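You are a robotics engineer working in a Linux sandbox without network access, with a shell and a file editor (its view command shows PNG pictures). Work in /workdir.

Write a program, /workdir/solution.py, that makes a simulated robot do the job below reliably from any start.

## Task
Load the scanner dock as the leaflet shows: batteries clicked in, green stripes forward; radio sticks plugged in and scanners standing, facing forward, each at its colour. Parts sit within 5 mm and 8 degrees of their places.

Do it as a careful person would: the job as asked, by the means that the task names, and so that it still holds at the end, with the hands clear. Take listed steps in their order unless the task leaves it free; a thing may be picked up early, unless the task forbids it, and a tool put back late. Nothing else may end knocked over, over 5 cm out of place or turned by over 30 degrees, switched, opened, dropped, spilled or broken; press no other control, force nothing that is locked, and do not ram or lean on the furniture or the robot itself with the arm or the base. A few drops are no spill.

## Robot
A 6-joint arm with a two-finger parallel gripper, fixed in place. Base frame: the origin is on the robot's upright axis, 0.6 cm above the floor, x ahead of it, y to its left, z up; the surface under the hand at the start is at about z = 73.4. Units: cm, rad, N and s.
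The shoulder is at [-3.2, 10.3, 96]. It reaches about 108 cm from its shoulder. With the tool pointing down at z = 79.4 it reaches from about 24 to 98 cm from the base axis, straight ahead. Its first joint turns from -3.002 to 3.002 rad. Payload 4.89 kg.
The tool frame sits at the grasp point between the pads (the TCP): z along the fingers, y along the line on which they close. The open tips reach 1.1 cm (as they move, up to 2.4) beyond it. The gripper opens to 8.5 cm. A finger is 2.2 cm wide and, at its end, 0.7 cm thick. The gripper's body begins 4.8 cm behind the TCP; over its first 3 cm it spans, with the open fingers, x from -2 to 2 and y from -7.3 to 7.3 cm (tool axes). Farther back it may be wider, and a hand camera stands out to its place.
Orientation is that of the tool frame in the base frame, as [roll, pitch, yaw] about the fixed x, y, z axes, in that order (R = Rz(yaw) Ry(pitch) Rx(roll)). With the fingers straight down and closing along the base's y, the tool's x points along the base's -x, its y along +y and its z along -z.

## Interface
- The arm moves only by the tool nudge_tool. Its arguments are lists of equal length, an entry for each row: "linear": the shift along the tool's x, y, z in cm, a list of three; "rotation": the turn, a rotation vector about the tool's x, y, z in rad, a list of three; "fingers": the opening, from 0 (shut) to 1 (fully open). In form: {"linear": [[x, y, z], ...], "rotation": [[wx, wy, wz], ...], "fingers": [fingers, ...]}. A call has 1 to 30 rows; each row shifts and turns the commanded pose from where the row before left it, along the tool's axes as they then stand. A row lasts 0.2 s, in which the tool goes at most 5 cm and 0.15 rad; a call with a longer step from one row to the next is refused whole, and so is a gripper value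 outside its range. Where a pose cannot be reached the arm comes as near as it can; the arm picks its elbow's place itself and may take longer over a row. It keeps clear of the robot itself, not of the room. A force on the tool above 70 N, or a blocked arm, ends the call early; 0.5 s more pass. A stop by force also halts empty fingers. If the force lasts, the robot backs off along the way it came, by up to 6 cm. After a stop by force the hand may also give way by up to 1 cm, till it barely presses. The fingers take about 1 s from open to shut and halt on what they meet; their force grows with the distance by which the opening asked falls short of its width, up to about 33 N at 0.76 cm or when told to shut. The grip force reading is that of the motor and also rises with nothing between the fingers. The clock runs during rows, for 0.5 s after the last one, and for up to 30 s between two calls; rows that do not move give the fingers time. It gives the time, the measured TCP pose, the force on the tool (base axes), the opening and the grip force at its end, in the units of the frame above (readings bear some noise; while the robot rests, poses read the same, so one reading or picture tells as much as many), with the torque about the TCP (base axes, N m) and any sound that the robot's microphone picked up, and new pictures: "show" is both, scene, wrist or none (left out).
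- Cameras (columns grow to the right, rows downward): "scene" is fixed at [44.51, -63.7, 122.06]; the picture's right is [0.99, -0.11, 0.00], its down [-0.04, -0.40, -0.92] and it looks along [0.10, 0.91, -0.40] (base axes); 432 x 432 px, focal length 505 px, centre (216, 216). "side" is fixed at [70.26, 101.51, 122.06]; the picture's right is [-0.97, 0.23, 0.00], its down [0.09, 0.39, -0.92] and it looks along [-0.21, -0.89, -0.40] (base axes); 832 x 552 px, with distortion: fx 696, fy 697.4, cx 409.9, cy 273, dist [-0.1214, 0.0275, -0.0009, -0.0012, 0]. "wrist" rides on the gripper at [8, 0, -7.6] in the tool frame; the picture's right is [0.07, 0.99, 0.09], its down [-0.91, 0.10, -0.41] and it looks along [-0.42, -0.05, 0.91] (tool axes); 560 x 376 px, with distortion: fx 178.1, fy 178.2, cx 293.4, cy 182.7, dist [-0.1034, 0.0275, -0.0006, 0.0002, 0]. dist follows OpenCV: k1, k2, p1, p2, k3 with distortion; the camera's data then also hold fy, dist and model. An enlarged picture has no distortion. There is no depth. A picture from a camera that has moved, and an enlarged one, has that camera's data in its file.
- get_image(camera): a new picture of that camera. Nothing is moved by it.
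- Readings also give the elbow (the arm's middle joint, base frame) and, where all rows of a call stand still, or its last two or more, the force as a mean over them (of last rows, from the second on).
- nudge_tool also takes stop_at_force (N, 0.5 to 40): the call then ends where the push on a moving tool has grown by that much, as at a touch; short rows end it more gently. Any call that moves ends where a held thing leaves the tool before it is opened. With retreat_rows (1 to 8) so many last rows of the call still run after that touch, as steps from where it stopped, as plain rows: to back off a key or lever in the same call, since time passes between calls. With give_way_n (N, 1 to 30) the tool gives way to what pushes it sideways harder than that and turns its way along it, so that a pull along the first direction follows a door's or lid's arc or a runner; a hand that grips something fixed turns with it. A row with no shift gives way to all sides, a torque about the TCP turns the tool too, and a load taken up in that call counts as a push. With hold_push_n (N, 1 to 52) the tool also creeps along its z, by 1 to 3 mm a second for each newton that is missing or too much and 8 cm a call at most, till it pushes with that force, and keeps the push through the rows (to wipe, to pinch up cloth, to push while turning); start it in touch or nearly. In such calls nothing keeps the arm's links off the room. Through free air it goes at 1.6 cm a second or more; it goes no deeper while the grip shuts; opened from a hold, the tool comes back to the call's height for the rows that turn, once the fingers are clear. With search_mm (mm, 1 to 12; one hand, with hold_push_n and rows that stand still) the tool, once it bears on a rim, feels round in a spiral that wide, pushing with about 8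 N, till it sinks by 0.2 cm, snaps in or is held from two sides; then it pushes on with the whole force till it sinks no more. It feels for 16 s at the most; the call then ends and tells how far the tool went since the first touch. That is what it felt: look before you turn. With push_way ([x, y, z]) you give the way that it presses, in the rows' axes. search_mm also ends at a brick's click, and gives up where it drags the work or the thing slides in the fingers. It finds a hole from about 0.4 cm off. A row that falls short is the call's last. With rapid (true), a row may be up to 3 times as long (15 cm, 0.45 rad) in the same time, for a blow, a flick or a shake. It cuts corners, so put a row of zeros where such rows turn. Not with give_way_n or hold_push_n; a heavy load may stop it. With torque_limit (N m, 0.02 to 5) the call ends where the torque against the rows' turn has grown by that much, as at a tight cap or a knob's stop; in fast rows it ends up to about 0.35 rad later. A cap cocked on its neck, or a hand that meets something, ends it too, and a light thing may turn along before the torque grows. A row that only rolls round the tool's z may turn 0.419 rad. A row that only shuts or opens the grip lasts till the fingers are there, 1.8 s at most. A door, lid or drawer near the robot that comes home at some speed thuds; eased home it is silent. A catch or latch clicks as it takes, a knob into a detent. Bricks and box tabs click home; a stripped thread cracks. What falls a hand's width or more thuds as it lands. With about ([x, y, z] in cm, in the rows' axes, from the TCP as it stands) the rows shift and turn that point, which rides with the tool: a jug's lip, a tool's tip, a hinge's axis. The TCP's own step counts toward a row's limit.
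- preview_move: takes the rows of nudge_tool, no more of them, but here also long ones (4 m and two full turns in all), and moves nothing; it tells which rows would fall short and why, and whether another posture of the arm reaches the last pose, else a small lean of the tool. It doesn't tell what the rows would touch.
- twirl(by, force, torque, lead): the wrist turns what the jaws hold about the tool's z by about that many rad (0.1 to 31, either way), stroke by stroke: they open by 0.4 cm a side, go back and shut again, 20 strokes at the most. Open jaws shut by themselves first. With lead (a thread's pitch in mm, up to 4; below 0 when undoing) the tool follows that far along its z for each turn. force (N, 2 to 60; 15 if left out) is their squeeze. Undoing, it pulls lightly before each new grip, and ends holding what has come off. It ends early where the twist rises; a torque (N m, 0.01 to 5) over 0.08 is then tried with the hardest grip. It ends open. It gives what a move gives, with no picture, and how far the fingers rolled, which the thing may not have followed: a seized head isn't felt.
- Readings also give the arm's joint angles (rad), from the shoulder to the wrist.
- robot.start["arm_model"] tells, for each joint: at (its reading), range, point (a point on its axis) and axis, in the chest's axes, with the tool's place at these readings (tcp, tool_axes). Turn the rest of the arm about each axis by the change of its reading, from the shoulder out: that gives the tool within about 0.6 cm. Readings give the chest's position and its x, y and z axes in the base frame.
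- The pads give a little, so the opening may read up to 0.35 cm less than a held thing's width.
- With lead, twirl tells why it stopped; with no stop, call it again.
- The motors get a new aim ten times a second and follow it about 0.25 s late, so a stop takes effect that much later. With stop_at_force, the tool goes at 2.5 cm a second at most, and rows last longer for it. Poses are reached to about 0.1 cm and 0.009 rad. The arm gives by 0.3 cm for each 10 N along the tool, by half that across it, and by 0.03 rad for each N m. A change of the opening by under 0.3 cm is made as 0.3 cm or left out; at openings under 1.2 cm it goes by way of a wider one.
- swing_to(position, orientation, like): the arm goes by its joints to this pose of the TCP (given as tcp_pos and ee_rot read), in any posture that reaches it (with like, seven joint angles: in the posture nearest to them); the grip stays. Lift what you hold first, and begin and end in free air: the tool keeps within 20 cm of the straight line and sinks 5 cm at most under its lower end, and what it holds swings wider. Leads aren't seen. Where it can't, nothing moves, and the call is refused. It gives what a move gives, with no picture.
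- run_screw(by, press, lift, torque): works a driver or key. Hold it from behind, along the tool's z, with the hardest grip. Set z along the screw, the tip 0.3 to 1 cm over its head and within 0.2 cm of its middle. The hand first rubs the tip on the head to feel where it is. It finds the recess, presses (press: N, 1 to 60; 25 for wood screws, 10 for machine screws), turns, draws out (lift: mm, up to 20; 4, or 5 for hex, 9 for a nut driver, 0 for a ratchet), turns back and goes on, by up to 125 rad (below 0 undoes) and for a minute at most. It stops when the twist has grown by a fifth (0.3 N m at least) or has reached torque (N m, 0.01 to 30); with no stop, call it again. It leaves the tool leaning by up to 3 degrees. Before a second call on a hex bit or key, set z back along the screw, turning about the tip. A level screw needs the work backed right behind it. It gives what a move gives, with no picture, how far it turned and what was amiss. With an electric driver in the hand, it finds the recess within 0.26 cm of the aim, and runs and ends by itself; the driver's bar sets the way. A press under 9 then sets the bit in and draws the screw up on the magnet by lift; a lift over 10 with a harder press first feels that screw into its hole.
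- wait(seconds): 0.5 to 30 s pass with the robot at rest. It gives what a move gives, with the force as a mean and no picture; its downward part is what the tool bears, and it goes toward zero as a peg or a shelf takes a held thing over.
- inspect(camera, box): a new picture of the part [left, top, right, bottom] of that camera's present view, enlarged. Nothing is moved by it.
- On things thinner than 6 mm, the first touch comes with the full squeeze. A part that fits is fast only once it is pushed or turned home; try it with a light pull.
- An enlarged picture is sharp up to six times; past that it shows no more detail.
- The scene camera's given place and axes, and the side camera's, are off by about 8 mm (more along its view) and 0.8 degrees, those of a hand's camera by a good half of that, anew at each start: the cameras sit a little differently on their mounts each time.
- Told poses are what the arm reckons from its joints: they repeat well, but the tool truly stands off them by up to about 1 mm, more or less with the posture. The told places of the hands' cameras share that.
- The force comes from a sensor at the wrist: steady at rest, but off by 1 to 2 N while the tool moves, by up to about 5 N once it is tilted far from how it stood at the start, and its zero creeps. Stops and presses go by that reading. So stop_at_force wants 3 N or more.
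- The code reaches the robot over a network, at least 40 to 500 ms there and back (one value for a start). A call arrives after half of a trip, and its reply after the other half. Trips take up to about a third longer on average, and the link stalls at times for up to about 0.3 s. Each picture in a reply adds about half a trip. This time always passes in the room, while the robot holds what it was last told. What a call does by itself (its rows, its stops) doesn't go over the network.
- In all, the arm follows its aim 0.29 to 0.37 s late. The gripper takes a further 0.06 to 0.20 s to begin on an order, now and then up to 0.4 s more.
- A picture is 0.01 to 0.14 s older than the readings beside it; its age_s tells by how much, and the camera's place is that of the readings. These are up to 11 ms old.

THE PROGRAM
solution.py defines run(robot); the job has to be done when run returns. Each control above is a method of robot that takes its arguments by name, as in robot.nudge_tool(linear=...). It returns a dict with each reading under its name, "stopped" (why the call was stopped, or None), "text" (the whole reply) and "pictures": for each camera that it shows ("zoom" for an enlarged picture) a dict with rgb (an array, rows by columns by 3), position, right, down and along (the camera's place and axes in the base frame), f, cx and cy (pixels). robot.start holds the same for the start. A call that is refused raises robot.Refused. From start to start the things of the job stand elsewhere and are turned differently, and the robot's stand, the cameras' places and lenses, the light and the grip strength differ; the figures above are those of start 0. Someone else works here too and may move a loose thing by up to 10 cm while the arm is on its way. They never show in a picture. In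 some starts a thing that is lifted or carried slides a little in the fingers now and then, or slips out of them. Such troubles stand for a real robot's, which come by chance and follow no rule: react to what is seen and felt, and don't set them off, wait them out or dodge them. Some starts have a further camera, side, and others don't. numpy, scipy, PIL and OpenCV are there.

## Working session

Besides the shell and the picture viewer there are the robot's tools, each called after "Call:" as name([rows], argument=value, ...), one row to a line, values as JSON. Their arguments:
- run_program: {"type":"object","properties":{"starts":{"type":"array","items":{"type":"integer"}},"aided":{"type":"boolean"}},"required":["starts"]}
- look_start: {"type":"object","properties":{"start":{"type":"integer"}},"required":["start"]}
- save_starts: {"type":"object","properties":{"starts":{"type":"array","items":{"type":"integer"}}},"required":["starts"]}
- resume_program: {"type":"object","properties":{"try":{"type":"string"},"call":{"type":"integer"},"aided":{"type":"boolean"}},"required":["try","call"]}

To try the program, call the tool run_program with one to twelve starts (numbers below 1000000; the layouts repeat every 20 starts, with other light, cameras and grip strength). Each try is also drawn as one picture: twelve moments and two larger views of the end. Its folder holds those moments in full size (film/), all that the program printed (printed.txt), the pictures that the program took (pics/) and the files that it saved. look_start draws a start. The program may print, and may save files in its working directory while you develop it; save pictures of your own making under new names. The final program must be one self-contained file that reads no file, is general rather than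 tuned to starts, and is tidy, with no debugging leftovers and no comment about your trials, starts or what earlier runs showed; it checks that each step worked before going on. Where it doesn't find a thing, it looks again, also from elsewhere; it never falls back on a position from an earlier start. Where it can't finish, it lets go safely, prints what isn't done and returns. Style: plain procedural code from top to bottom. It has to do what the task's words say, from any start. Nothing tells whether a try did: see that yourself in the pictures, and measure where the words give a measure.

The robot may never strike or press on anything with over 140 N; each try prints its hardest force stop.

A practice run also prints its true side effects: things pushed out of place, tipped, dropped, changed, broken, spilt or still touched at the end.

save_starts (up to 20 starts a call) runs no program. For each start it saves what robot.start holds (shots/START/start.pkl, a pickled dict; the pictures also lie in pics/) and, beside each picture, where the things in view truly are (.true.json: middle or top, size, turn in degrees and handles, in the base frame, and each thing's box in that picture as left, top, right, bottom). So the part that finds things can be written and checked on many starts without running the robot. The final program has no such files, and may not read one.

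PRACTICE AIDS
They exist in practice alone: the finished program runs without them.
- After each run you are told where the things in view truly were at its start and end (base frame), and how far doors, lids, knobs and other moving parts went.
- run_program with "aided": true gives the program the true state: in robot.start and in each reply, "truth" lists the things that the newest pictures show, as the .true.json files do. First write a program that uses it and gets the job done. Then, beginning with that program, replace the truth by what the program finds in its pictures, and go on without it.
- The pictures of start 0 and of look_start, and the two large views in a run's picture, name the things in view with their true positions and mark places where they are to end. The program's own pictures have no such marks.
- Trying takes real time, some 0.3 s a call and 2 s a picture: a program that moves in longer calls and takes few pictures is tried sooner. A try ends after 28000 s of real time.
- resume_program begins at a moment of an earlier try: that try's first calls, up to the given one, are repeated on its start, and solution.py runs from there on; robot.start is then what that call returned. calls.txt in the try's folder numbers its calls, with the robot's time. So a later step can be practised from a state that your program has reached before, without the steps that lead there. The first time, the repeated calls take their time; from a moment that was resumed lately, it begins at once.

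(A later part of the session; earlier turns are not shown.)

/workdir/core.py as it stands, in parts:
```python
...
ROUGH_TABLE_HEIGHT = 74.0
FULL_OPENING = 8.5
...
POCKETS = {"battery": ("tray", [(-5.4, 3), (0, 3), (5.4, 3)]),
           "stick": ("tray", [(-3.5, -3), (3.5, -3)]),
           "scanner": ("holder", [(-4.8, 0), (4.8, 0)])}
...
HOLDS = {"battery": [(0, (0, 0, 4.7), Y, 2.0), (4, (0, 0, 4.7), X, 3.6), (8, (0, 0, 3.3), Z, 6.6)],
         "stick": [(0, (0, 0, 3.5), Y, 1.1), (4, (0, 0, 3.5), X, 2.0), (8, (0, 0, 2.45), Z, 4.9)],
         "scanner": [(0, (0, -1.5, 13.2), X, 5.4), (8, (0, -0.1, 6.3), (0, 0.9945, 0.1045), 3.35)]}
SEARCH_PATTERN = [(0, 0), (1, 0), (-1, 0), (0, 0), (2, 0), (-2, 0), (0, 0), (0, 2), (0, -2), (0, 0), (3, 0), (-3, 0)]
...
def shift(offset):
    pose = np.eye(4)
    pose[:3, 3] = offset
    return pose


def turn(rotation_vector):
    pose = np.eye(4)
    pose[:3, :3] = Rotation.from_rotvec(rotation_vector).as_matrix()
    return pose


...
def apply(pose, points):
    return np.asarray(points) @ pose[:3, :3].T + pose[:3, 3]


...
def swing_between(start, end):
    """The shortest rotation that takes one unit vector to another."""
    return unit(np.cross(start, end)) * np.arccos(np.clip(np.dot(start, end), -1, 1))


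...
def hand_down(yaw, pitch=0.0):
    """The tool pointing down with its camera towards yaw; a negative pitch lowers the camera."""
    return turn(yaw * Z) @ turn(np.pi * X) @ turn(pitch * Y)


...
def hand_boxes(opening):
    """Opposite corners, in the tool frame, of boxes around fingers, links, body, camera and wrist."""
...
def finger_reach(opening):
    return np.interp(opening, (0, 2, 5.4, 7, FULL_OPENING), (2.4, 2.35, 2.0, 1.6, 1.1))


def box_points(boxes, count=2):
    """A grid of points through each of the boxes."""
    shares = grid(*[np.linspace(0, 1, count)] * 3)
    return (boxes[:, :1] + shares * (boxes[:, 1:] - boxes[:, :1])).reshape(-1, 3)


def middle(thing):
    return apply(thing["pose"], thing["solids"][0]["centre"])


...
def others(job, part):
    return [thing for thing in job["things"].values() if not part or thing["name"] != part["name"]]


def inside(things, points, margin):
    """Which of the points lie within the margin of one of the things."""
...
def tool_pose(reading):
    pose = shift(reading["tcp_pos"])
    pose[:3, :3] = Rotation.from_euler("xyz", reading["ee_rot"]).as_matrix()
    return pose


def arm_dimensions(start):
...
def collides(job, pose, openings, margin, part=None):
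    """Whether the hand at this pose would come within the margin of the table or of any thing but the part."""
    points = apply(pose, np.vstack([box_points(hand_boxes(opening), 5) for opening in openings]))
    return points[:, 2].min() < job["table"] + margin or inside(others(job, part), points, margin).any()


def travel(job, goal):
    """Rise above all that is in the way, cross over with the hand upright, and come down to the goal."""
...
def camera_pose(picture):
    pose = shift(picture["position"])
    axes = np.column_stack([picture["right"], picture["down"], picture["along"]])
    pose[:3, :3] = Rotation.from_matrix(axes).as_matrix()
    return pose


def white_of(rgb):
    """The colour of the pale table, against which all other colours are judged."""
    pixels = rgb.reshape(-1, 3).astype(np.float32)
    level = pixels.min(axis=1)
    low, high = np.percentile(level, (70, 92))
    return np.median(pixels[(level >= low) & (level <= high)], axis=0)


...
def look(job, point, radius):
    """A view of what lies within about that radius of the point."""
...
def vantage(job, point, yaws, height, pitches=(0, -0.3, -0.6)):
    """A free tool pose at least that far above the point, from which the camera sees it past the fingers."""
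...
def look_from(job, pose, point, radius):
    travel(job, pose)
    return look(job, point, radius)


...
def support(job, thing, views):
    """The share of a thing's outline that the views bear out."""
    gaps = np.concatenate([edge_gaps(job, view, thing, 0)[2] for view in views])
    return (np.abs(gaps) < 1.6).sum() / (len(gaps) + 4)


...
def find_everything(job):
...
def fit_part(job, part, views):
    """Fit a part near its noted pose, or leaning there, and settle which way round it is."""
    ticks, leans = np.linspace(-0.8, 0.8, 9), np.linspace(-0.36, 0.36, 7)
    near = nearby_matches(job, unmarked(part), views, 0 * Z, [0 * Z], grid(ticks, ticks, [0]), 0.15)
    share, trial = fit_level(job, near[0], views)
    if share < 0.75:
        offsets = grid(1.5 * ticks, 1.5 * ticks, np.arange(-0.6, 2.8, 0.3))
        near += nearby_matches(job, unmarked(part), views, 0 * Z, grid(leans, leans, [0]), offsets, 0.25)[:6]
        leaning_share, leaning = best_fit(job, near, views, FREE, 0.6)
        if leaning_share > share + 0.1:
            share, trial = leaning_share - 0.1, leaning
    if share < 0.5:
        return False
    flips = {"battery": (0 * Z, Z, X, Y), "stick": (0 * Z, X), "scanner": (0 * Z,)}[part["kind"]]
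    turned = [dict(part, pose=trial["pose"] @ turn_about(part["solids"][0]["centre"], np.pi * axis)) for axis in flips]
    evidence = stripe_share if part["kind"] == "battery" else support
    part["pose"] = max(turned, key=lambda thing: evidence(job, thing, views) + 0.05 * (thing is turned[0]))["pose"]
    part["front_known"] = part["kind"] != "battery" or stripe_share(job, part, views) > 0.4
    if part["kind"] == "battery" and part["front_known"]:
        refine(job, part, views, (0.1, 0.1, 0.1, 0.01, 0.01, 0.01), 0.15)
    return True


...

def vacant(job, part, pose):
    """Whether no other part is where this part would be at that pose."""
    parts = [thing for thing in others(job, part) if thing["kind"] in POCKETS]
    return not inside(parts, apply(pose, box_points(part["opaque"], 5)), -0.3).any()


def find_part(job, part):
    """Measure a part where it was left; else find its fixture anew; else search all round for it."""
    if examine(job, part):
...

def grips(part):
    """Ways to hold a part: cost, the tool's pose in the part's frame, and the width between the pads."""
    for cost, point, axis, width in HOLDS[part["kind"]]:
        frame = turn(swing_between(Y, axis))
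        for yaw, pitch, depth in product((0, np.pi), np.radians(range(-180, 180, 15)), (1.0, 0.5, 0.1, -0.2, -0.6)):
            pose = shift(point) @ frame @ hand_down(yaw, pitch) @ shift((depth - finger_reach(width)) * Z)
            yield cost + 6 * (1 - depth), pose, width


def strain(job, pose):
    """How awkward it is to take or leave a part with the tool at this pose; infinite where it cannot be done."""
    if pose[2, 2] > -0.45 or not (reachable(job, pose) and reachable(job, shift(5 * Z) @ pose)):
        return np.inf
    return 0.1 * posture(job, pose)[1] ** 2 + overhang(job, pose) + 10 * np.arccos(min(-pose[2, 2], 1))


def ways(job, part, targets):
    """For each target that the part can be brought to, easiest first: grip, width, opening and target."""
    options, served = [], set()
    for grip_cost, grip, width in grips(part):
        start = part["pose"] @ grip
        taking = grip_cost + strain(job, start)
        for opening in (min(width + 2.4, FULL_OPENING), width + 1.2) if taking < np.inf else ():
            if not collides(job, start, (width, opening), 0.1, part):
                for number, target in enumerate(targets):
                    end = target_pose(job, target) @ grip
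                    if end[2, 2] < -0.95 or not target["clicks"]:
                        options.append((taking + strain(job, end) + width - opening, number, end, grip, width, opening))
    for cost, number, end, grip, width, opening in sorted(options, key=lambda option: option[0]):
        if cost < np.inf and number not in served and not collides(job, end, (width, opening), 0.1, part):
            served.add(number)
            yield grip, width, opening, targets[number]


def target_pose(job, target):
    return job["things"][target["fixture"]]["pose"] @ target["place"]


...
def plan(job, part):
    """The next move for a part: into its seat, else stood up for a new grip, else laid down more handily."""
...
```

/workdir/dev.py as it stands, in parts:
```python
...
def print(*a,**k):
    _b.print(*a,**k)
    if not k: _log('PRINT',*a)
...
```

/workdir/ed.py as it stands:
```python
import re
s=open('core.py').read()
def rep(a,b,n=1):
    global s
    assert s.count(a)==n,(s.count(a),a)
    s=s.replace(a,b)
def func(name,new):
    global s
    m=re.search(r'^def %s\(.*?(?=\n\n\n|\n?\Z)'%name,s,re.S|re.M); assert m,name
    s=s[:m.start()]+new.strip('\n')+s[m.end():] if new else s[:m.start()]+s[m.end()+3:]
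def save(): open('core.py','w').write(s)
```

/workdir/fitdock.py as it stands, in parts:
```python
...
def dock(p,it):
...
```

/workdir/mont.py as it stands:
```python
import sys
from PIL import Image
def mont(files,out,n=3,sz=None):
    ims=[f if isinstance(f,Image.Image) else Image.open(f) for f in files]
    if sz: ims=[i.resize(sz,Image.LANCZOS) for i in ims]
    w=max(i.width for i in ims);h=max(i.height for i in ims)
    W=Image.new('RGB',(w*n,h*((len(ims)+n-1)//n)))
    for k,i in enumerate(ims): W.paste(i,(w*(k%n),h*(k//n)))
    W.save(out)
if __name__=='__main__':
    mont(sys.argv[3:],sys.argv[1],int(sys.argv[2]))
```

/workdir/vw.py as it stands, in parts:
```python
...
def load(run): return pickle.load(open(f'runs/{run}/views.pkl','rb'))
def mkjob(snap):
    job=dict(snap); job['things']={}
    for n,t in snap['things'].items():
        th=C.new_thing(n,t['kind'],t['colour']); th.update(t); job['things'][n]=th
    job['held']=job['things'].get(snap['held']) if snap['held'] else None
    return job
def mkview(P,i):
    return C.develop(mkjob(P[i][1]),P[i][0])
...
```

View /workdir/v.png

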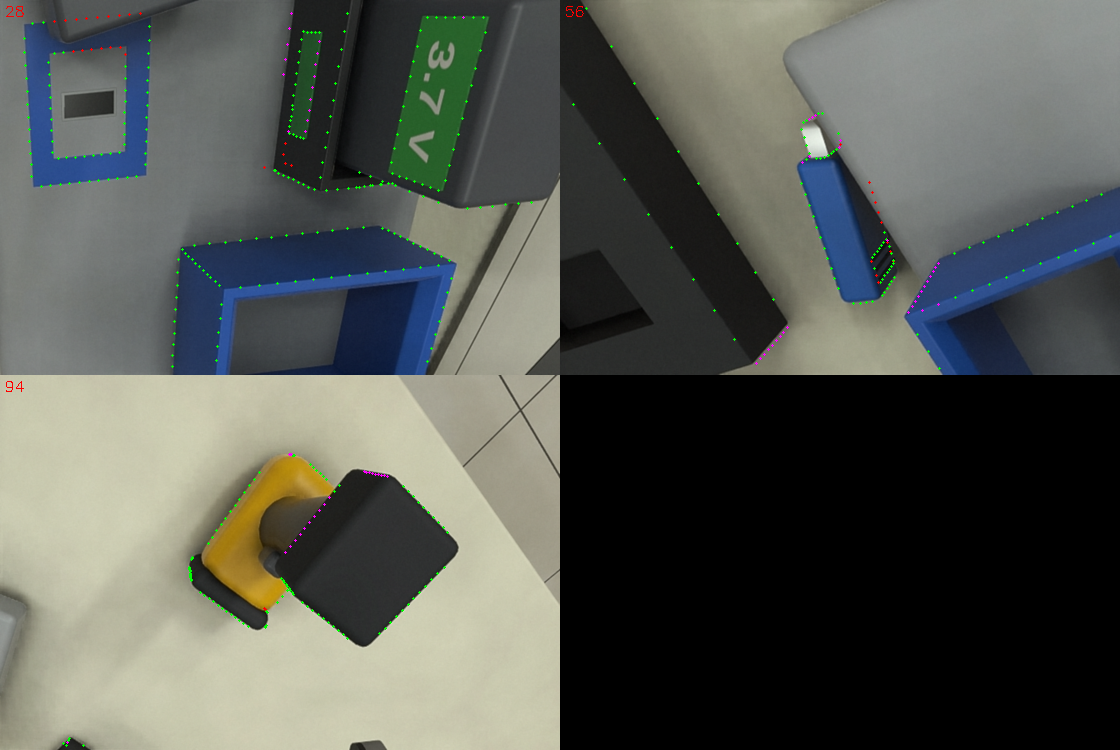

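```bash
cd /workdir && cat > e1.py <<'EOF'
from ed import *
rep('''"scanner": [(0, (0, -1.5, 13.2), X, 5.4), (8, (0, -0.1, 6.3), (0, 0.9945, 0.1045), 3.35)]}''',
'''"scanner": [(0, (0, -1.5, 13.2), X, 5.4), (8, (0, -0.1, 6.3), (0, 0.9945, 0.1045), 3.35),
                     (12, (0, 0, 2.0), Y, 4.8)]}''')
func('vacant','''
def vacant(job, part, pose):
    """Whether there is room for the part at that pose."""
    things = others(job, part)
    parts = [thing for thing in things if thing["kind"] in POCKETS]
    buried = inside(things, [middle(dict(part, pose=pose))], 0)[0]
    return not buried and not inside(parts, apply(pose, box_points(part["opaque"], 5)), -0.3).any()
''')
rep('''    if share < 0.5:
        return False
    flips''','''    if share < 0.5 or not vacant(job, part, trial["pose"]):
        return False
    flips''')
func('grips','''
def grips(part):
    """Ways to hold a part: cost, the tool's pose in the part's frame, and the width between the pads."""
    for (cost, point, axis, width), yaw, pitch in product(HOLDS[part["kind"]], (0, np.pi), range(-180, 180, 15)):
        pose = shift(point) @ turn(swing_between(Y, axis)) @ hand_down(yaw, np.radians(pitch))
        for depth, aside in product((1.0, 0.5, 0.1, -0.2, -0.6), (0, -0.8, 0.8)):
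            yield cost + 6 * (1 - depth) + 12 * abs(aside), pose @ shift((aside, 0, depth - finger_reach(width))), width


def fits_hand(part, pose, width):
    """Whether the hand at this pose touches the part with nothing but its fingers."""
    points = box_points(hand_boxes(width), 5)
    return not inside([part], apply(pose, points[points[:, 2] < -3]), 0).any()
''')
func('ways','''
def ways(job, part, targets):
    """For each target that the part can be brought to, easiest first: grip, width, opening and target."""
    options, served = [], set()
    for grip_cost, grip, width in grips(part):
        start = part["pose"] @ grip
        taking = grip_cost + strain(job, start)
        if taking == np.inf or not fits_hand(part, start, width):
            continue
        for opening in (min(width + 2.4, FULL_OPENING), width + 1.2):
            if not collides(job, start, (width, opening), 0.1, part):
                for number, target in enumerate(targets):
                    end = target_pose(job, target) @ grip
                    if end[2, 2] < -0.95 or not target["clicks"]:
                        options.append((taking + strain(job, end) + width - opening, number, end, grip, width, opening))
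    for cost, number, end, grip, width, opening in sorted(options, key=lambda option: option[0]):
        if cost < np.inf and number not in served and not collides(job, end, (width, opening), 0.1, part):
            served.add(number)
            yield grip, width, opening, targets[number]
''')
func('run','''
def new_job(robot):
    """All that is known of the robot and the things, as it stands before the first look."""
    start = robot.start
    lens, tool = start["pictures"]["wrist"], tool_pose(start)
    return {"robot": robot, "arm": arm_dimensions(start), "tool": tool, "aim": tool, "width": start["width"],
            "opening": FULL_OPENING, "held": None, "lens": lens, "white": white_of(lens["rgb"]),
            "mount": inv(tool) @ camera_pose(lens), "mount_error": np.eye(4), "calibrated": False,
            "table": ROUGH_TABLE_HEIGHT, "things": {}, "leaflet": None}


def parts_in_order(job):
    """Batteries, sticks and scanners as the leaflet lists them, the nearer of a kind first."""
    things = sorted(job["things"].values(), key=lambda thing: norm(middle(thing) - job["arm"]["base"]))
    return [thing for kind in POCKETS for thing in things if thing["kind"] == kind]


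def stand_back(job):
    """Raise the hand well clear, and give a view of the whole dock."""
    centre = apply(job["things"]["dock"]["pose"], (0, 0, 6))
    return look_from(job, vantage(job, centre, [], 26, pitches=(-0.3, -0.6)), centre, 14)


def run(robot):
    job = new_job(robot)
    try:
        find_everything(job)
    except (RuntimeError, LookupError, robot.Refused) as trouble:
        print(f"{trouble}. Not done: nothing is loaded.")
        return
    parts = parts_in_order(job)
    loaded = [part for part in parts if load(job, part)]
    try:
        view = stand_back(job)
        loaded = [part for part in loaded if support(job, part, [view]) > 0.4 or load(job, part)]
        travel(job, view["tool"])
    except (RuntimeError, robot.Refused) as trouble:
        print(f"Last look at the dock: {trouble}")
    missing = {part["name"] for part in parts} - {part["name"] for part in loaded}
    print("Not done: " + ", ".join(sorted(missing)) if missing else "All parts are seated in the dock.")
''')
save()
EOF
python e1.py && cat > chk2.py <<'EOF'
from vw import *
import time
P=load('016_start23')
def show(job,part):
    t=time.time()
    try:
        w=C.plan(job,part); print(np.round(w[0],2),w[1:3],w[3]['fixture'],np.round(w[3]['place'],2),'tool z at start',np.round((part['pose']@w[0])[:3,2],2),time.time()-t)
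    except LookupError as e: print(e,time.time()-t)
job=mkjob(P[58][1]); show(job,job['things']['blue stick'])
job=mkjob(P[96][1]); show(job,job['things']['yellow scanner'])
job=mkjob(P[83][1]); show(job,job['things']['yellow scanner'])
job=mkjob(P[17][1]); show(job,job['things']['battery 1'])
job=mkjob(P[29][1]); print(C.fit_part(job,job['things']['battery 2'],[mkview(P,28),mkview(P,29)]))
EOF
python chk2.py
```

```text
[[-0.    0.   -1.    1.55]
 [-1.    0.    0.    0.8 ]
 [ 0.    1.    0.    2.45]
 [ 0.    0.    0.    1.  ]] (4.9, 6.1000000000000005) tray [[ 0.    0.71 -0.71  6.18]
 [-0.    0.71  0.71 -1.18]
 [ 1.    0.    0.    3.6 ]
 [ 0.    0.    0.    1.  ]] tool z at start [-0.   -0.01 -1.  ] 6.389586448669434
[[ 0.    1.    0.   -0.  ]
 [-0.5   0.   -0.87  0.15]
 [-0.87  0.    0.5  12.25]
 [ 0.    0.    0.    1.  ]] (5.4, 7.800000000000001) dock [[ -1.    -0.     0.   -22.04]
 [  0.    -0.     1.   -20.66]
 [  0.     1.     0.     6.7 ]
 [  0.     0.     0.     1.  ]] tool z at start [ 0.87  0.02 -0.49] 18.05904531478882
[[ 0.  -1.  -0.   0. ]
 [-1.  -0.  -0.  -1.5]
 [ 0.   0.  -1.  14.2]
 [ 0.   0.   0.   1. ]] (5.4, 7.800000000000001) dock [[  1.    0.    0.  -12.4]
 [  0.    1.    0.    2.2]
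 [  0.    0.    1.    3.2]
 [  0.    0.    0.    1. ]] tool z at start [ 0.01  0.   -1.  ] 1.4004065990447998
[[ 1.    0.    0.    0.  ]
 [ 0.   -1.   -0.    0.  ]
 [ 0.    0.   -1.    6.05]
 [ 0.    0.    0.    1.  ]] (2.0, 4.4) dock [[ 1.   0.   0.  -5.4]
 [ 0.   1.   0.   3.2]
 [ 0.   0.   1.   3.2]
 [ 0.   0.   0.   1. ]] tool z at start [ 0.  0. -1.] 2.893975257873535
False
```

```bash
cd /workdir && awk '{ if ($0 ~ /t= *(69[0-9]|70[0-9])\./ || $0 ~ / (69[0-9]|70[0-9])\.[0-9]/) print }' runs/016_start23/calls.txt | cut -c1-260; head -3 runs/016_start23/calls.txt; ls runs/016_start23/film; python vw.py 016_start23 96:96 99:99
```

```text
388 690.5 s nudge_tool
389 690.5 s inspect
390 698.3 s nudge_tool
391 700.7 s nudge_tool
392 702.2 s nudge_tool
393 702.2 s inspect
394 705.0 s nudge_tool
395 706.7 s nudge_tool
396 708.4 s nudge_tool
397 709.9 s nudge_tool
1 1.7 s nudge_tool
2 3.0 s nudge_tool
3 3.0 s inspect
00_0s.png
01_39s.png
02_69s.png
03_109s.png
04_159s.png
05_231s.png
06_294s.png
07_406s.png
08_587s.png
09_768s.png
10_855s.png
11_1012s.png
```

View /workdir/v.png

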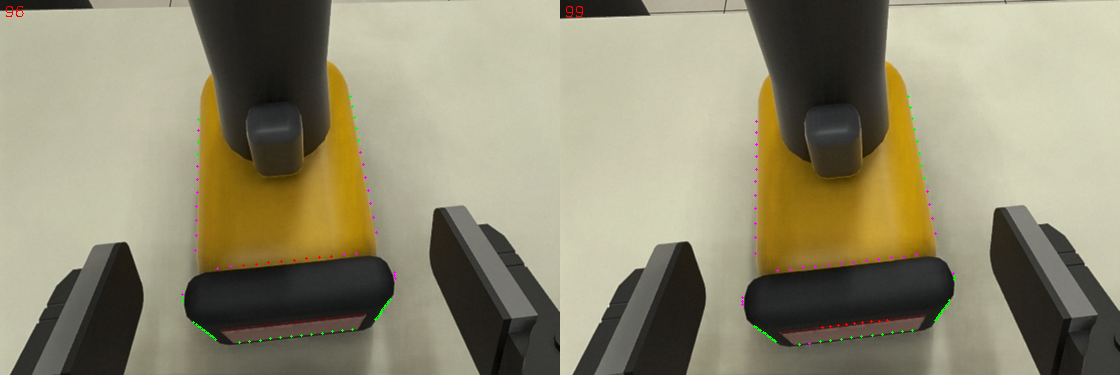

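```bash
cd /workdir && python - <<'EOF'
from ed import *
rep("points[points[:, 2] < -3]), 0).any()","points[points[:, 2] < -3]), 0.6).any()")
save()
EOF
python chk2.py; cat core.py dev.py > solution.py
```

```text
[[-0.    0.   -1.    1.55]
 [-1.    0.    0.    0.8 ]
 [ 0.    1.    0.    2.45]
 [ 0.    0.    0.    1.  ]] (4.9, 6.1000000000000005) tray [[ 0.    0.71 -0.71  6.18]
 [-0.    0.71  0.71 -1.18]
 [ 1.    0.    0.    3.6 ]
 [ 0.    0.    0.    1.  ]] tool z at start [-0.   -0.01 -1.  ] 5.687372207641602
[[ 0.5   0.    0.87 -1.05]
 [ 0.09  0.99 -0.05 -0.04]
 [-0.86  0.1   0.5   5.7 ]
 [ 0.    0.    0.    1.  ]] (3.35, 5.75) dock [[  0.    -0.71  -0.71 -29.13]
 [  0.    -0.71   0.71 -31.5 ]
 [ -1.    -0.     0.     2.8 ]
 [  0.     0.     0.     1.  ]] tool z at start [ 0.08 -0.86 -0.5 ] 16.045167207717896
[[ 0.  -1.  -0.   0. ]
 [-1.  -0.  -0.  -1.5]
 [ 0.   0.  -1.  14.2]
 [ 0.   0.   0.   1. ]] (5.4, 7.800000000000001) dock [[  1.    0.    0.  -12.4]
 [  0.    1.    0.    2.2]
 [  0.    0.    1.    3.2]
 [  0.    0.    0.    1. ]] tool z at start [ 0.01  0.   -1.  ] 1.000013828277588
[[ 1.    0.    0.    0.  ]
 [ 0.   -1.   -0.    0.  ]
 [ 0.    0.   -1.    6.05]
 [ 0.    0.    0.    1.  ]] (2.0, 4.4) dock [[ 1.   0.   0.  -5.4]
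 [ 0.   1.   0.   3.2]
 [ 0.   0.   1.   3.2]
 [ 0.   0.   0.   1. ]] tool z at start [ 0.  0. -1.] 2.9930789470672607
False
```

Call:
run_program(starts=[0,1,6,14,15,19], aided=true)

```text
start 0: the program ran to its end; ended at 448 s after 244 calls; force stops 0; side effects: none; picture: runs/017_start0/film.png
truly, at the start (base frame, cm): scanner dock middle [66.6, 19.4, 76.7], turned 99.0 degrees; yellow stocktake scanner middle [63.1, 44.9, 81.9], turned -94.0 degrees; blue stocktake scanner middle [63.9, 54.5, 81.9], turned -94.0 degrees; scanner battery middle [63.5, -6.0, 77.3], turned 94.0 degrees; scanner battery middle [63.9, -11.4, 77.3], turned -86.0 degrees; scanner battery middle [64.3, -16.8, 77.3], turned 94.0 degrees; yellow radio stick middle [58.1, -15.3, 76.4], turned 94.0 degrees; blue radio stick middle [57.6, -8.4, 76.4], turned 94.0 degrees; scanner holder middle [65.5, 49.5, 75.1], turned -94.0 degrees
truly, at the end (base frame, cm): scanner dock middle [66.6, 19.4, 76.7], turned 99.0 degrees; yellow stocktake scanner middle [68.4, 7.2, 84.5], turned 99.0 degrees; blue stocktake scanner middle [64.4, 31.6, 84.5], turned 99.0 degrees; scanner battery middle [64.3, 13.6, 79.9], turned 99.0 degrees; scanner battery middle [62.6, 24.2, 79.9], turned 99.0 degrees; scanner battery middle [63.4, 18.9, 79.9], turned 99.0 degrees; yellow radio stick middle [71.0, 14.5, 78.2], turned -171.0 degrees; blue radio stick middle [69.3, 25.4, 78.2], turned -171.0 degrees; scanner dock leaflet middle [88.3, 26.4, 86.7], turned -85.0 degrees; battery holder middle [60.9, -11.6, 74.7], turned -86.0 degrees; scanner holder middle [65.5, 49.5, 75.1], turned -94.0 degrees
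All parts are seated in the dock.

start 1: the program ran to its end; ended at 480 s after 273 calls; force stops 0; side effects: none; picture: runs/017_start1/film.png
truly, at the start (base frame, cm): scanner dock middle [59.7, -32.8, 77.1], turned 143.0 degrees; yellow stocktake scanner middle [85.7, -13.1, 82.3], turned -126.0 degrees; blue stocktake scanner middle [80.0, -20.8, 82.3], turned -126.0 degrees; scanner battery middle [46.2, -54.9, 77.7], turned 20.0 degrees; scanner battery middle [41.2, -56.7, 77.7], turned -160.0 degrees; scanner battery middle [36.1, -58.5, 77.7], turned 20.0 degrees; yellow radio stick middle [35.8, -52.2, 76.8], turned 22.0 degrees; blue radio stick middle [42.4, -49.9, 76.8], turned 20.0 degrees; battery holder middle [40.1, -53.9, 75.1], turned -160.0 degrees
truly, at the end (base frame, cm): scanner dock middle [59.7, -32.8, 77.1], turned 143.0 degrees; yellow stocktake scanner middle [69.6, -40.3, 84.9], turned 144.0 degrees; blue stocktake scanner middle [49.7, -25.5, 84.9], turned 143.0 degrees; scanner battery middle [53.5, -32.1, 80.3], turned 144.0 degrees; scanner battery middle [57.8, -35.3, 80.3], turned 143.0 degrees; scanner battery middle [62.2, -38.6, 80.3], turned 143.0 degrees; yellow radio stick middle [66.3, -33.2, 78.5], turned 53.0 degrees; blue radio stick middle [57.5, -26.6, 78.6], turned -126.0 degrees; battery holder middle [40.1, -53.9, 75.1], turned -160.0 degrees; scanner dock leaflet middle [80.4, -53.5, 87.0], turned -145.0 degrees; scanner holder middle [84.5, -18.2, 75.5], turned -126.0 degrees
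All parts are seated in the dock.

start 6: the program ran to its end; ended at 485 s after 275 calls; force stops 0; side effects: none; picture: runs/017_start6/film.png
truly, at the start (base frame, cm): scanner dock middle [65.0, -35.5, 76.6], turned 34.0 degrees; yellow stocktake scanner middle [84.2, -21.2, 81.8], turned -114.0 degrees; blue stocktake scanner middle [88.1, -12.4, 81.8], turned -114.0 degrees; scanner battery middle [47.5, -57.8, 77.2], turned 49.0 degrees; scanner battery middle [44.0, -61.8, 77.2], turned -131.0 degrees; scanner battery middle [40.4, -65.9, 77.2], turned 49.0 degrees; yellow radio stick middle [37.2, -60.5, 76.3], turned 49.0 degrees; blue radio stick middle [41.8, -55.2, 76.3], turned 49.0 degrees; battery holder middle [41.7, -59.9, 74.6], turned -131.0 degrees
truly, at the end (base frame, cm): scanner dock middle [65.0, -35.5, 76.6], turned 34.0 degrees; yellow stocktake scanner middle [54.6, -42.4, 84.4], turned 34.0 degrees; blue stocktake scanner middle [75.2, -28.4, 84.4], turned 34.0 degrees; scanner battery middle [58.7, -35.9, 79.8], turned 34.0 degrees; scanner battery middle [67.6, -29.9, 79.8], turned 34.0 degrees; scanner battery middle [63.2, -32.9, 79.8], turned 34.0 degrees; yellow radio stick middle [62.5, -41.6, 78.0], turned 124.0 degrees; blue radio stick middle [71.5, -35.4, 78.0], turned 124.0 degrees; scanner dock leaflet middle [83.2, -53.9, 86.5], turned -135.0 degrees; scanner holder middle [88.0, -17.7, 75.0], turned -114.0 degrees; battery holder middle [41.7, -59.9, 74.6], turned -131.0 degrees
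All parts are seated in the dock.

start 14: the program ran to its end; ended at 741 s after 489 calls; force stops 0; side effects: none; picture: runs/017_start14/film.png
truly, at the start (base frame, cm): scanner dock middle [78.1, -26.8, 78.2], turned -122.0 degrees; yellow stocktake scanner middle [94.9, -10.4, 83.5], turned -124.0 degrees; blue stocktake scanner middle [100.3, -2.4, 83.5], turned -125.0 degrees; scanner battery middle [62.9, -51.1, 78.8], turned 43.0 degrees; scanner battery middle [58.9, -54.7, 78.8], turned -137.0 degrees; scanner battery middle [55.0, -58.4, 78.8], turned 43.0 degrees; yellow radio stick middle [52.3, -52.7, 78.0], turned 43.0 degrees; blue radio stick middle [57.4, -47.9, 78.0], turned 43.0 degrees
truly, at the end (base frame, cm): scanner dock middle [77.9, -26.9, 78.2], turned -122.0 degrees; yellow stocktake scanner middle [84.6, -16.4, 86.1], turned -122.0 degrees; blue stocktake scanner middle [71.5, -37.5, 86.1], turned -122.0 degrees; scanner battery middle [80.6, -28.6, 81.4], turned -121.0 degrees; scanner battery middle [77.8, -33.2, 81.4], turned -121.0 degrees; scanner battery middle [83.4, -24.0, 81.4], turned -121.0 degrees; yellow radio stick middle [77.7, -20.3, 79.7], turned 149.0 degrees; blue radio stick middle [71.9, -29.7, 79.7], turned -31.0 degrees; scanner dock leaflet middle [90.8, -49.3, 88.2], turned -123.0 degrees; battery holder middle [57.0, -52.6, 76.2], turned -137.0 degrees; scanner holder middle [99.3, -7.6, 76.6], turned -124.0 degrees
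blue stick: it would not go in
All parts are seated in the dock.

start 15: the program ran to its end; ended at 783 s after 386 calls; force stops 0; side effects: none; picture: runs/017_start15/film.png
truly, at the start (base frame, cm): scanner dock middle [77.1, -25.7, 76.7], turned 76.0 degrees; yellow stocktake scanner middle [100.6, -1.8, 82.0], turned -118.0 degrees; blue stocktake scanner middle [96.1, -10.3, 82.0], turned -119.0 degrees; scanner battery middle [66.3, -49.2, 77.3], turned 38.0 degrees; scanner battery middle [62.0, -52.5, 77.3], turned -142.0 degrees; scanner battery middle [57.7, -55.8, 77.3], turned -144.0 degrees; yellow radio stick middle [61.1, -45.6, 76.5], turned 38.0 degrees; blue radio stick middle [55.6, -49.9, 76.5], turned 38.0 degrees; battery holder middle [60.2, -50.2, 74.7], turned -142.0 degrees
truly, at the end (base frame, cm): scanner dock middle [77.1, -25.7, 76.7], turned 76.0 degrees; yellow stocktake scanner middle [73.9, -37.8, 84.6], turned 76.0 degrees; blue stocktake scanner middle [80.1, -13.7, 84.6], turned 75.0 degrees; scanner battery middle [74.0, -25.0, 79.9], turned 75.0 degrees; scanner battery middle [72.7, -30.2, 79.9], turned 76.0 degrees; scanner battery middle [78.7, -31.4, 77.6], turned 83.0 degrees; yellow radio stick middle [59.7, -49.7, 77.0], turned -52.0 degrees; blue radio stick middle [82.0, -21.3, 78.2], turned 166.0 degrees; battery holder middle [60.2, -50.2, 74.7], turned -142.0 degrees; scanner dock leaflet middle [98.5, -44.8, 86.7], turned -128.0 degrees
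battery 3: it slipped out of the fingers
found no way to grip the battery 3
blue stick: it slipped out of the fingers
Not done: battery 3, yellow stick

start 19: the program ran to its end; ended at 645 s after 336 calls; force stops 0; side effects: none; picture: runs/017_start19/film.png
truly, at the start (base frame, cm): scanner dock middle [69.3, -25.6, 76.7], turned -45.0 degrees; yellow stocktake scanner middle [94.2, -9.2, 81.9], turned -164.0 degrees; blue stocktake scanner middle [85.0, -11.9, 81.9], turned -164.0 degrees; scanner battery middle [51.2, -51.1, 77.3], turned 50.0 degrees; scanner battery middle [47.7, -55.2, 77.3], turned -130.0 degrees; scanner battery middle [44.3, -59.4, 77.3], turned 50.0 degrees; yellow radio stick middle [45.4, -48.7, 76.4], turned -130.0 degrees; blue radio stick middle [40.9, -54.0, 76.4], turned 51.0 degrees; battery holder middle [45.4, -53.3, 74.7], turned -130.0 degrees
truly, at the end (base frame, cm): scanner dock middle [69.3, -25.6, 76.7], turned -45.0 degrees; yellow stocktake scanner middle [60.7, -16.7, 84.5], turned -45.0 degrees; blue stocktake scanner middle [78.2, -34.4, 84.5], turned -45.0 degrees; scanner battery middle [75.4, -27.2, 79.9], turned -45.0 degrees; scanner battery middle [71.6, -23.3, 80.0], turned -46.0 degrees; scanner battery middle [67.8, -19.5, 79.9], turned -45.0 degrees; yellow radio stick middle [62.9, -24.2, 78.1], turned 45.0 degrees; blue radio stick middle [70.6, -32.0, 78.2], turned -135.0 degrees; scanner holder middle [90.2, -12.5, 75.1], turned -164.0 degrees; scanner dock leaflet middle [93.6, -43.5, 86.7], turned -137.0 degrees
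All parts are seated in the dock.
```

```bash
cd /workdir && cut -c1-200 runs/017_start15/out.txt | awk '$1>190' | head -150
```

```text
 201.4    picked pic29 sup[0.88] 2.0 [0.02 0.   6.06] [-0.1 -0. ]
 208.6    grip pic30 sup[0.77, 0.77, 0.85, 0.83, 0.87] [ 0.04 -0.    6.14] [-0.6  0. ] [ 76.6  -31.23  85.38] yaw 75.2 tilt 0.6 ERR [-0.   -0.03 -0.02] yaw 0.2 truetilt 0
 208.6    hover pic31 sup[0.94] [ 77.15 -25.76  76.64] yaw 75.5 tilt 0.0 ERR [ 0.05 -0.06 -0.06] yaw -0.5 truetilt 0
 215.9       rows {'stop_at_force': 5} [72.73, -30.13, 83.48] [0.3, -0.6, -0.4] 2.0 ['TOUCH'] [ 0.03 -0.01] h=0.80
 217.6       rows {'hold_push_n': 9} [72.76, -30.16, 83.37] [-1.4, 1.1, 7.9] 2.0 [] [0.01 0.01] h=0.69
 219.2       rows {'hold_push_n': 18} [72.69, -30.15, 82.68] [-2.9, 1.6, 11.0] 2.0 ['heard: snap'] [ 0.01 -0.03] h=-0.00
 219.2    inserted True h=-0.00
 227.6 examine battery 2 True True pic33 sup[0.9, 0.83] [ 72.7  -30.14  79.91] yaw 75.4 tilt 1.2 ERR [-0.    0.06  0.01] yaw -0.6 truetilt 1 seat 0.12 0.021
 241.0 examine battery 1 True True pic35 sup[0.89, 0.89] [ 66.34 -49.25  77.32] yaw 37.7 tilt 1.4 ERR [ 0.04 -0.05  0.02] yaw -0.3 truetilt 0 seat 25.62 0.660
 241.0    plan pitch 0 width 2.0 open 4.4 dock [0.  3.2 3.2] [[15.1, 1.6, 0.0, 0.0], [19.5, 1.3, 0.0, 0.0]]
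 252.5    picked pic36 sup[0.85] 2.0 [0.01 0.   6.05] [ 0.3 -0. ]
 257.1    grip pic37 sup[0.82, 0.82, 0.78, 0.78, 0.8] [-0.05 -0.03  6.09] [0.7 0.1] [ 77.98 -25.95  85.39] yaw 75.5 tilt 0.2 ERR [-0.02 -0.05 -0.01] yaw -0.5 truetilt 1
 257.1    hover pic38 sup[0.95] [ 77.15 -25.75  76.66] yaw 75.5 tilt 0.0 ERR [ 0.05 -0.05 -0.04] yaw -0.5 truetilt 0
 263.7       rows {'stop_at_force': 5} [74.05, -25.02, 84.02] [0.8, -1.2, -3.3] 2.0 ['TOUCH'] [-0.02  0.01] h=1.37
 265.4       rows {'hold_push_n': 9} [74.07, -25.02, 83.54] [-1.4, 0.1, 5.8] 2.0 [] [-0.02  0.02] h=0.89
 267.0       rows {'hold_push_n': 18} [74.06, -25.0, 82.87] [-2.8, -2.2, 7.1] 2.0 [] [-0.02  0.  ] h=0.22
 268.7       rows {'hold_push_n': 27} [74.04, -25.0, 82.7] [-7.6, 0.9, 26.5] 2.0 ['heard: snap'] [-0.02  0.01] h=0.05
 268.7    inserted True h=0.05
 278.1 examine battery 1 True True pic40 sup[0.76, 0.74] [ 74.04 -24.97  79.91] yaw 75.7 tilt 1.1 ERR [-0.06  0.03  0.01] yaw 0.7 truetilt 0 seat 0.10 0.019
 286.4 examine blue stick True True pic42 sup[0.9] [ 55.61 -49.93  76.48] yaw -141.6 tilt 0.7 ERR [ 0.01 -0.03 -0.02] yaw -179.6 truetilt 0 seat 38.97 0.924
 286.4    plan pitch 0 width 1.1 open 3.5 dock [ 5.5 -3.6  2.3] [[22.5, 1.5, 0.0, 0.0], [13.3, -0.2, 0.0, 0.0]]
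 300.2 !!! nudge_tool [55.6, -49.9, 83.84] stopped in row 5: the held thing left the tool; the commanded pose is now the measured one None
 305.4 PRINT blue stick: it slipped out of the fingers
 313.3 examine blue stick True True pic45 sup[0.88, 0.89] [ 55.62 -50.01  76.52] yaw -141.3 tilt 0.8 ERR [ 0.02 -0.01  0.02] yaw -179.3 truetilt 0 seat 39.03 0.928
 313.3    plan pitch 0 width 1.1 open 3.5 dock [ 5.5 -3.6  2.3] [[22.4, 1.5, 0.0, 0.0], [13.3, -0.2, 0.0, 0.0]]
 329.1    picked pic46 sup[0.88] 1.08 [-0.05 -0.    4.87] [0.4 0. ]
 336.1    grip pic47 sup[0.78, 0.78, 0.82, 0.84, 0.85] [ 0.   -0.04  4.91] [-0.7 -0.1] [ 81.95 -21.28  81.97] yaw -14.5 tilt 1.0 ERR [-0.05  0.02 -0.03] yaw -179.5 truetilt 0
 336.1    hover pic48 sup[0.98] [ 77.16 -25.74  76.66] yaw 75.5 tilt 0.0 ERR [ 0.06 -0.04 -0.04] yaw -0.5 truetilt 0
 341.2       rows {'stop_at_force': 5} [82.03, -21.31, 81.47] [0.3, -0.2, 0.7] 1.08 ['TOUCH'] [-0.07 -0.03] h=0.90
 342.9       rows {'hold_push_n': 9} [81.99, -21.3, 81.43] [-2.0, 0.8, 9.7] 1.08 [] [-0.03 -0.02] h=0.86
 344.5       rows {'hold_push_n': 18} [81.98, -21.3, 81.43] [-4.2, 1.6, 17.3] 1.08 [] [-0.02 -0.02] h=0.86
 344.5    grip pic49 sup[0.78, 0.78, 0.77, 0.7, 0.81] [-0.03  0.01  4.86] [-0.1 -0.3] [ 82.05 -21.32  79.02] yaw -14.6 tilt 0.8 ERR [-0.05 -0.02  0.02] yaw -179.6 truetilt 1
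 350.2       rows {'stop_at_force': 5} [81.86, -21.24, 81.35] [0.1, -0.5, 0.5] 1.08 ['TOUCH'] [ 0.11 -0.02] h=0.78
 351.8       rows {'hold_push_n': 9} [81.86, -21.25, 81.24] [2.1, -0.4, 7.0] 1.08 [] [ 0.09 -0.03] h=0.67
 353.5       rows {'hold_push_n': 18} [81.87, -21.23, 81.05] [-0.5, 0.5, 15.9] 1.08 [] [ 0.08 -0.01] h=0.48
 355.1       rows {'hold_push_n': 27} [81.92, -21.23, 80.58] [-2.2, -1.5, 24.8] 1.08 ['heard: snap'] [ 0.05 -0.01] h=0.01
 355.1    inserted True h=0.01
 367.9 examine blue stick True True pic51 sup[0.92] [ 82.   -21.32  78.19] yaw -13.9 tilt 0.5 ERR [ 0.   -0.02 -0.01] yaw -179.9 truetilt 0 seat 0.09 0.012
 379.1 examine yellow stick True True pic53 sup[0.86] [ 61.2  -45.7   76.51] yaw -141.0 tilt 1.0 ERR [ 0.1  -0.    0.01] yaw -179.0 truetilt 0 seat inf inf
 379.1    plan pitch 60 width 1.1 open 3.5 tray [0.  1.7 3.6] [[21.3, 1.0, 0.8, 0.0], [32.8, -0.0, 0.0, 0.0]]
 411.5    picked pic54 sup[0.88] 1.08 [-2.97 -0.    3.97] [49.5  0. ]
 421.5    grip pic55 sup[0.65, 0.58, 0.69, 0.69, 0.53] [-3.12 -0.01  4.46] [48.1  0.1] [ 60.03 -49.91  79.69] yaw -59.2 tilt 87.7 ERR [ 0.03 -0.11 -0.01] yaw -179.2 truetilt 87
 421.5    hover pic55 sup[] [ 60.19 -50.19  74.67] yaw -142.7 tilt 0.0 ERR [-0.01  0.01 -0.03] yaw -0.7 truetilt 0
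 426.5       rows {'stop_at_force': 5} [58.14, -47.51, 79.01] [2.6, -1.1, 2.1] 1.08 ['TOUCH'] [ 0.   -0.02] h=0.00
 426.5    inserted False h=0.00
 435.6 examine yellow stick True True pic57 sup[0.79] [ 59.67 -49.51  77.02] yaw 176.6 tilt 90.7 ERR [ 0.07 -0.01  0.02] yaw -131.4 truetilt 90 seat inf inf
 435.6    plan pitch 90 width 1.1 open 3.5 tray [0.  1.7 3.6] [[21.0, -0.0, 0.0, 0.0], [20.5, -0.0, 0.0, 0.0]]
 461.5    picked pic58 sup[0.86] 1.08 [-3.52  0.    1.89] [57.3 -0. ]
 462.6    grip pic59 sup[0.79, 0.76, 0.79, 0.71, 0.76] [-3.52 -0.03  1.95] [57.3 -0. ] [ 59.72 -49.59  80.02] yaw -64.3 tilt 89.5 ERR [ 0.02  0.01 -0.08] yaw 163.7 truetilt 89
 462.6    hover pic59 sup[] [ 60.19 -50.19  74.67] yaw -142.7 tilt 0.0 ERR [-0.01  0.01 -0.03] yaw -0.7 truetilt 0
 467.6       rows {'stop_at_force': 5} [59.12, -48.72, 78.93] [0.0, -0.6, 0.3] 1.08 ['TOUCH'] [-0.03  0.02] h=0.03
 467.6    inserted False h=0.03
 474.6 examine yellow stick True True pic61 sup[0.69, '..', 0.67] [ 59.76 -49.56  77.02] yaw 115.8 tilt 90.6 ERR [0.06 0.04 0.02] yaw 167.8 truetilt 90 seat inf inf
 474.6    plan pitch 90 width 1.1 open 3.5 tray [0.  1.7 3.6] [[20.7, -0.0, 0.0, 0.0], [20.5, -0.0, 0.0, 0.0]]
 502.2    picked pic62 sup[0.91] 1.12 [-3.5   0.    1.81] [57.3 -0. ]
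 503.2    grip pic63 sup[0.73, 0.73, 0.69, 0.69, 0.74] [-3.5  -0.01  1.84] [57.3  0.2] [ 59.7  -49.59  80.12] yaw -75.8 tilt 89.2 ERR [0.   0.01 0.02] yaw -159.8 truetilt 89
 503.2    hover pic63 sup[] [ 60.19 -50.19  74.67] yaw -142.7 tilt 0.0 ERR [-0.01  0.01 -0.03] yaw -0.7 truetilt 0
 508.0       rows {'stop_at_force': 5} [59.06, -48.74, 78.85] [1.3, -0.4, 0.3] 1.08 ['TOUCH'] [-0.   -0.04] h=0.08
 508.0    inserted False h=0.08
 515.1 examine yellow stick True True pic65 sup[0.76] [ 59.72 -49.62  77.02] yaw 113.5 tilt 90.6 ERR [ 0.02 -0.02  0.02] yaw 165.5 truetilt 90 seat inf inf
 515.1    plan pitch 90 width 1.1 open 3.5 tray [0.  1.7 3.6] [[20.7, -0.0, 0.0, 0.0], [20.5, -0.0, 0.0, 0.0]]
 540.7    picked pic66 sup[0.91] 1.08 [-3.47  0.    1.85] [57.3 -0. ]
 541.8    grip pic67 sup[0.82, 0.82, 0.82, 0.76, 0.74] [-3.47 -0.03  1.88] [57.3  0.1] [ 59.71 -49.55  80.07] yaw -59.2 tilt 89.1 ERR [0.01 0.05 0.07] yaw -143.2 truetilt 89
 541.8    hover pic67 sup[] [ 60.19 -50.19  74.67] yaw -142.7 tilt 0.0 ERR [-0.01  0.01 -0.03] yaw -0.7 truetilt 0
 546.7       rows {'stop_at_force': 5} [59.09, -48.72, 78.87] [0.9, -0.7, 0.6] 1.08 ['TOUCH'] [-0.01 -0.01] h=0.12
 546.7    inserted False h=0.12
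 553.6 examine yellow stick True True pic69 sup[0.83] [ 59.75 -49.6   77.02] yaw 101.4 tilt 90.6 ERR [0.05 0.   0.02] yaw 153.4 truetilt 90 seat inf inf
 553.6    plan pitch 90 width 1.1 open 3.5 tray [0.  1.7 3.6] [[20.7, -0.0, 0.0, 0.0], [20.5, -0.0, 0.0, 0.0]]
 579.0    picked pic70 sup[0.91] 1.12 [-3.5  -0.    1.87] [57.3  0. ]
 580.0    grip pic71 sup[0.82, 0.82, 0.82, 0.74, 0.74] [-3.49 -0.05  1.91] [57.3  0.1] [ 59.71 -49.58  80.12] yaw -57.7 tilt 89.6 ERR [0.01 0.02 0.02] yaw 170.3 truetilt 89
 580.0    hover pic71 sup[] [ 60.19 -50.19  74.67] yaw -142.7 tilt 0.0 ERR [-0.01  0.01 -0.03] yaw -0.7 truetilt 0
 585.0       rows {'stop_at_force': 5} [59.12, -48.68, 78.87] [0.0, -0.8, 0.6] 1.08 ['TOUCH'] [0.02 0.01] h=0.02
 585.0    inserted False h=0.02
 593.0 examine yellow stick True True pic73 sup[0.88] [ 59.75 -49.54  77.04] yaw 136.6 tilt 90.6 ERR [ 0.05 -0.04  0.04] yaw -171.4 truetilt 90 seat inf inf
 593.0    plan pitch 90 width 1.1 open 3.5 tray [0.  1.7 3.6] [[20.8, -0.0, 0.0, 0.0], [20.5, -0.0, 0.0, 0.0]]
 619.3    picked pic74 sup[0.93] 1.08 [-3.55  0.    1.83] [57.3 -0. ]
 620.4    grip pic75 sup[0.73, 0.71, 0.75, 0.73, 0.74] [-3.56 -0.01  1.87] [57.3  0.1] [ 59.73 -49.65  80.05] yaw -31.9 tilt 89.3 ERR [-0.07  0.05  0.05] yaw 167.1 truetilt 90
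 620.4    hover pic75 sup[] [ 60.19 -50.19  74.67] yaw -142.7 tilt 0.0 ERR [-0.01  0.01 -0.03] yaw -0.7 truetilt 0
 625.4       rows {'stop_at_force': 5} [59.1, -48.73, 78.88] [0.7, -1.3, 0.0] 1.08 ['TOUCH'] [-0.09 -0.01] h=0.11
 625.4    inserted False h=0.11
 632.3 examine yellow stick True True pic77 sup[0.77] [ 59.77 -49.66  77.03] yaw 133.8 tilt 90.6 ERR [-0.03 -0.06  0.03] yaw -174.2 truetilt 90 seat inf inf
 632.3    plan pitch 90 width 1.1 open 3.5 tray [0.  1.7 3.6] [[20.7, -0.0, 0.0, 0.0], [20.5, -0.0, 0.0, 0.0]]
 658.3    picked pic78 sup[0.91] 1.12 [-3.53 -0.    1.89] [57.3  0. ]
 659.4    grip pic79 sup[0.67, 0.67, 0.67, 0.64, 0.72] [-3.53  0.    1.95] [57.3  0.2] [ 59.75 -49.58  80.09] yaw -127.9 tilt 90.0 ERR [ 0.05  0.02 -0.01] yaw -178.9 truetilt 90
 659.4    hover pic79 sup[] [ 60.19 -50.19  74.67] yaw -142.7 tilt 0.0 ERR [-0.01  0.01 -0.03] yaw -0.7 truetilt 0
 664.2       rows {'stop_at_force': 5} [59.09, -48.8, 78.91] [0.6, -0.4, -0.1] 1.08 ['TOUCH'] [-0.1  -0.01] h=0.03
 664.2    inserted False h=0.03
 671.1 examine yellow stick True True pic81 sup[0.76] [ 59.76 -49.68  77.03] yaw 75.4 tilt 90.6 ERR [0.06 0.02 0.03] yaw 127.4 truetilt 90 seat inf inf
 678.8 examine blue scanner True True pic83 sup[0.79] [ 96.14 -10.26  81.93] yaw -119.4 tilt 0.4 ERR [ 0.04  0.04 -0.07] yaw -0.4 truetilt 0 seat 20.11 2.881
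 678.8    plan pitch 15 width 5.4 open 7.8 dock [12.4  2.2  3.2] [[6.8, -2.9, 0.1, 0.0], [7.5, -0.1, 0.0, 0.0]]
 696.6    picked pic84 sup[0.65] 5.4 [-1.22 -0.   14.2 ] [15.  0.]
 708.2    grip pic85 sup[0.67, 0.67, 0.67, 0.68, 0.67] [-1.16  0.03 14.23] [14.6 -0.1] [ 80.18 -13.67  90.9 ] yaw 75.6 tilt 0.3 ERR [-0.02  0.03 -0.1 ] yaw -0.4 truetilt 0
 708.2    hover pic86 sup[0.85] [ 77.14 -25.7   76.63] yaw 75.5 tilt 0.0 ERR [ 0.04 -0.   -0.07] yaw -0.5 truetilt 0
 717.1       rows {'stop_at_force': 5} [80.54, -13.78, 90.6] [-0.4, -1.2, -1.7] 5.4 ['TOUCH'] [-0.   -0.05] h=0.01
 717.1    inserted False h=0.01
 725.6 examine blue scanner True True pic88 sup[0.79] [ 80.19 -13.72  84.52] yaw 75.3 tilt 0.3 ERR [ 0.09 -0.02 -0.08] yaw 0.3 truetilt 0 seat 0.13 0.007
 731.8 examine yellow scanner True True pic90 sup[0.86] [100.63  -1.8   81.91] yaw -118.0 tilt 0.2 ERR [ 0.03 -0.   -0.09] yaw 0.0 truetilt 0 seat 46.10 2.905
 731.8    plan pitch -15 width 5.4 open 7.8 dock [-12.4   2.2   3.2] [[2.0, 0.3, 0.1, 0.0], [6.2, 2.8, 0.1, 0.0]]
 746.2    picked pic91 sup[0.89] 5.4 [ 2.01  0.   14.12] [-14.8  -0. ]
 757.8    grip pic92 sup[0.49, 0.93, 0.93, 0.95, 0.71] [ 2.03 -0.03 14.71] [-14.2  -0.1] [ 73.86 -37.58  90.33] yaw 75.3 tilt 0.9 ERR [ 0.06  0.02 -0.07] yaw 0.3 truetilt 1
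 757.8    hover pic93 sup[0.89] [ 77.18 -25.72  76.66] yaw 75.5 tilt 0.0 ERR [ 0.08 -0.02 -0.04] yaw -0.5 truetilt 0
 766.8       rows {'stop_at_force': 5} [73.6, -37.63, 91.33] [-0.8, -1.7, 0.2] 5.4 ['TOUCH'] [0.04 0.04] h=0.02
 766.8    inserted False h=0.02
 779.7 examine yellow scanner True True pic95 sup[0.77] [ 73.94 -37.74  84.53] yaw 75.4 tilt 0.1 ERR [ 0.04  0.06 -0.07] yaw -0.6 truetilt 0 seat 0.06 0.003
 783.2 PRINT Not done: battery 3, yellow stick
 783.2 cpu 181.43292045299998
```

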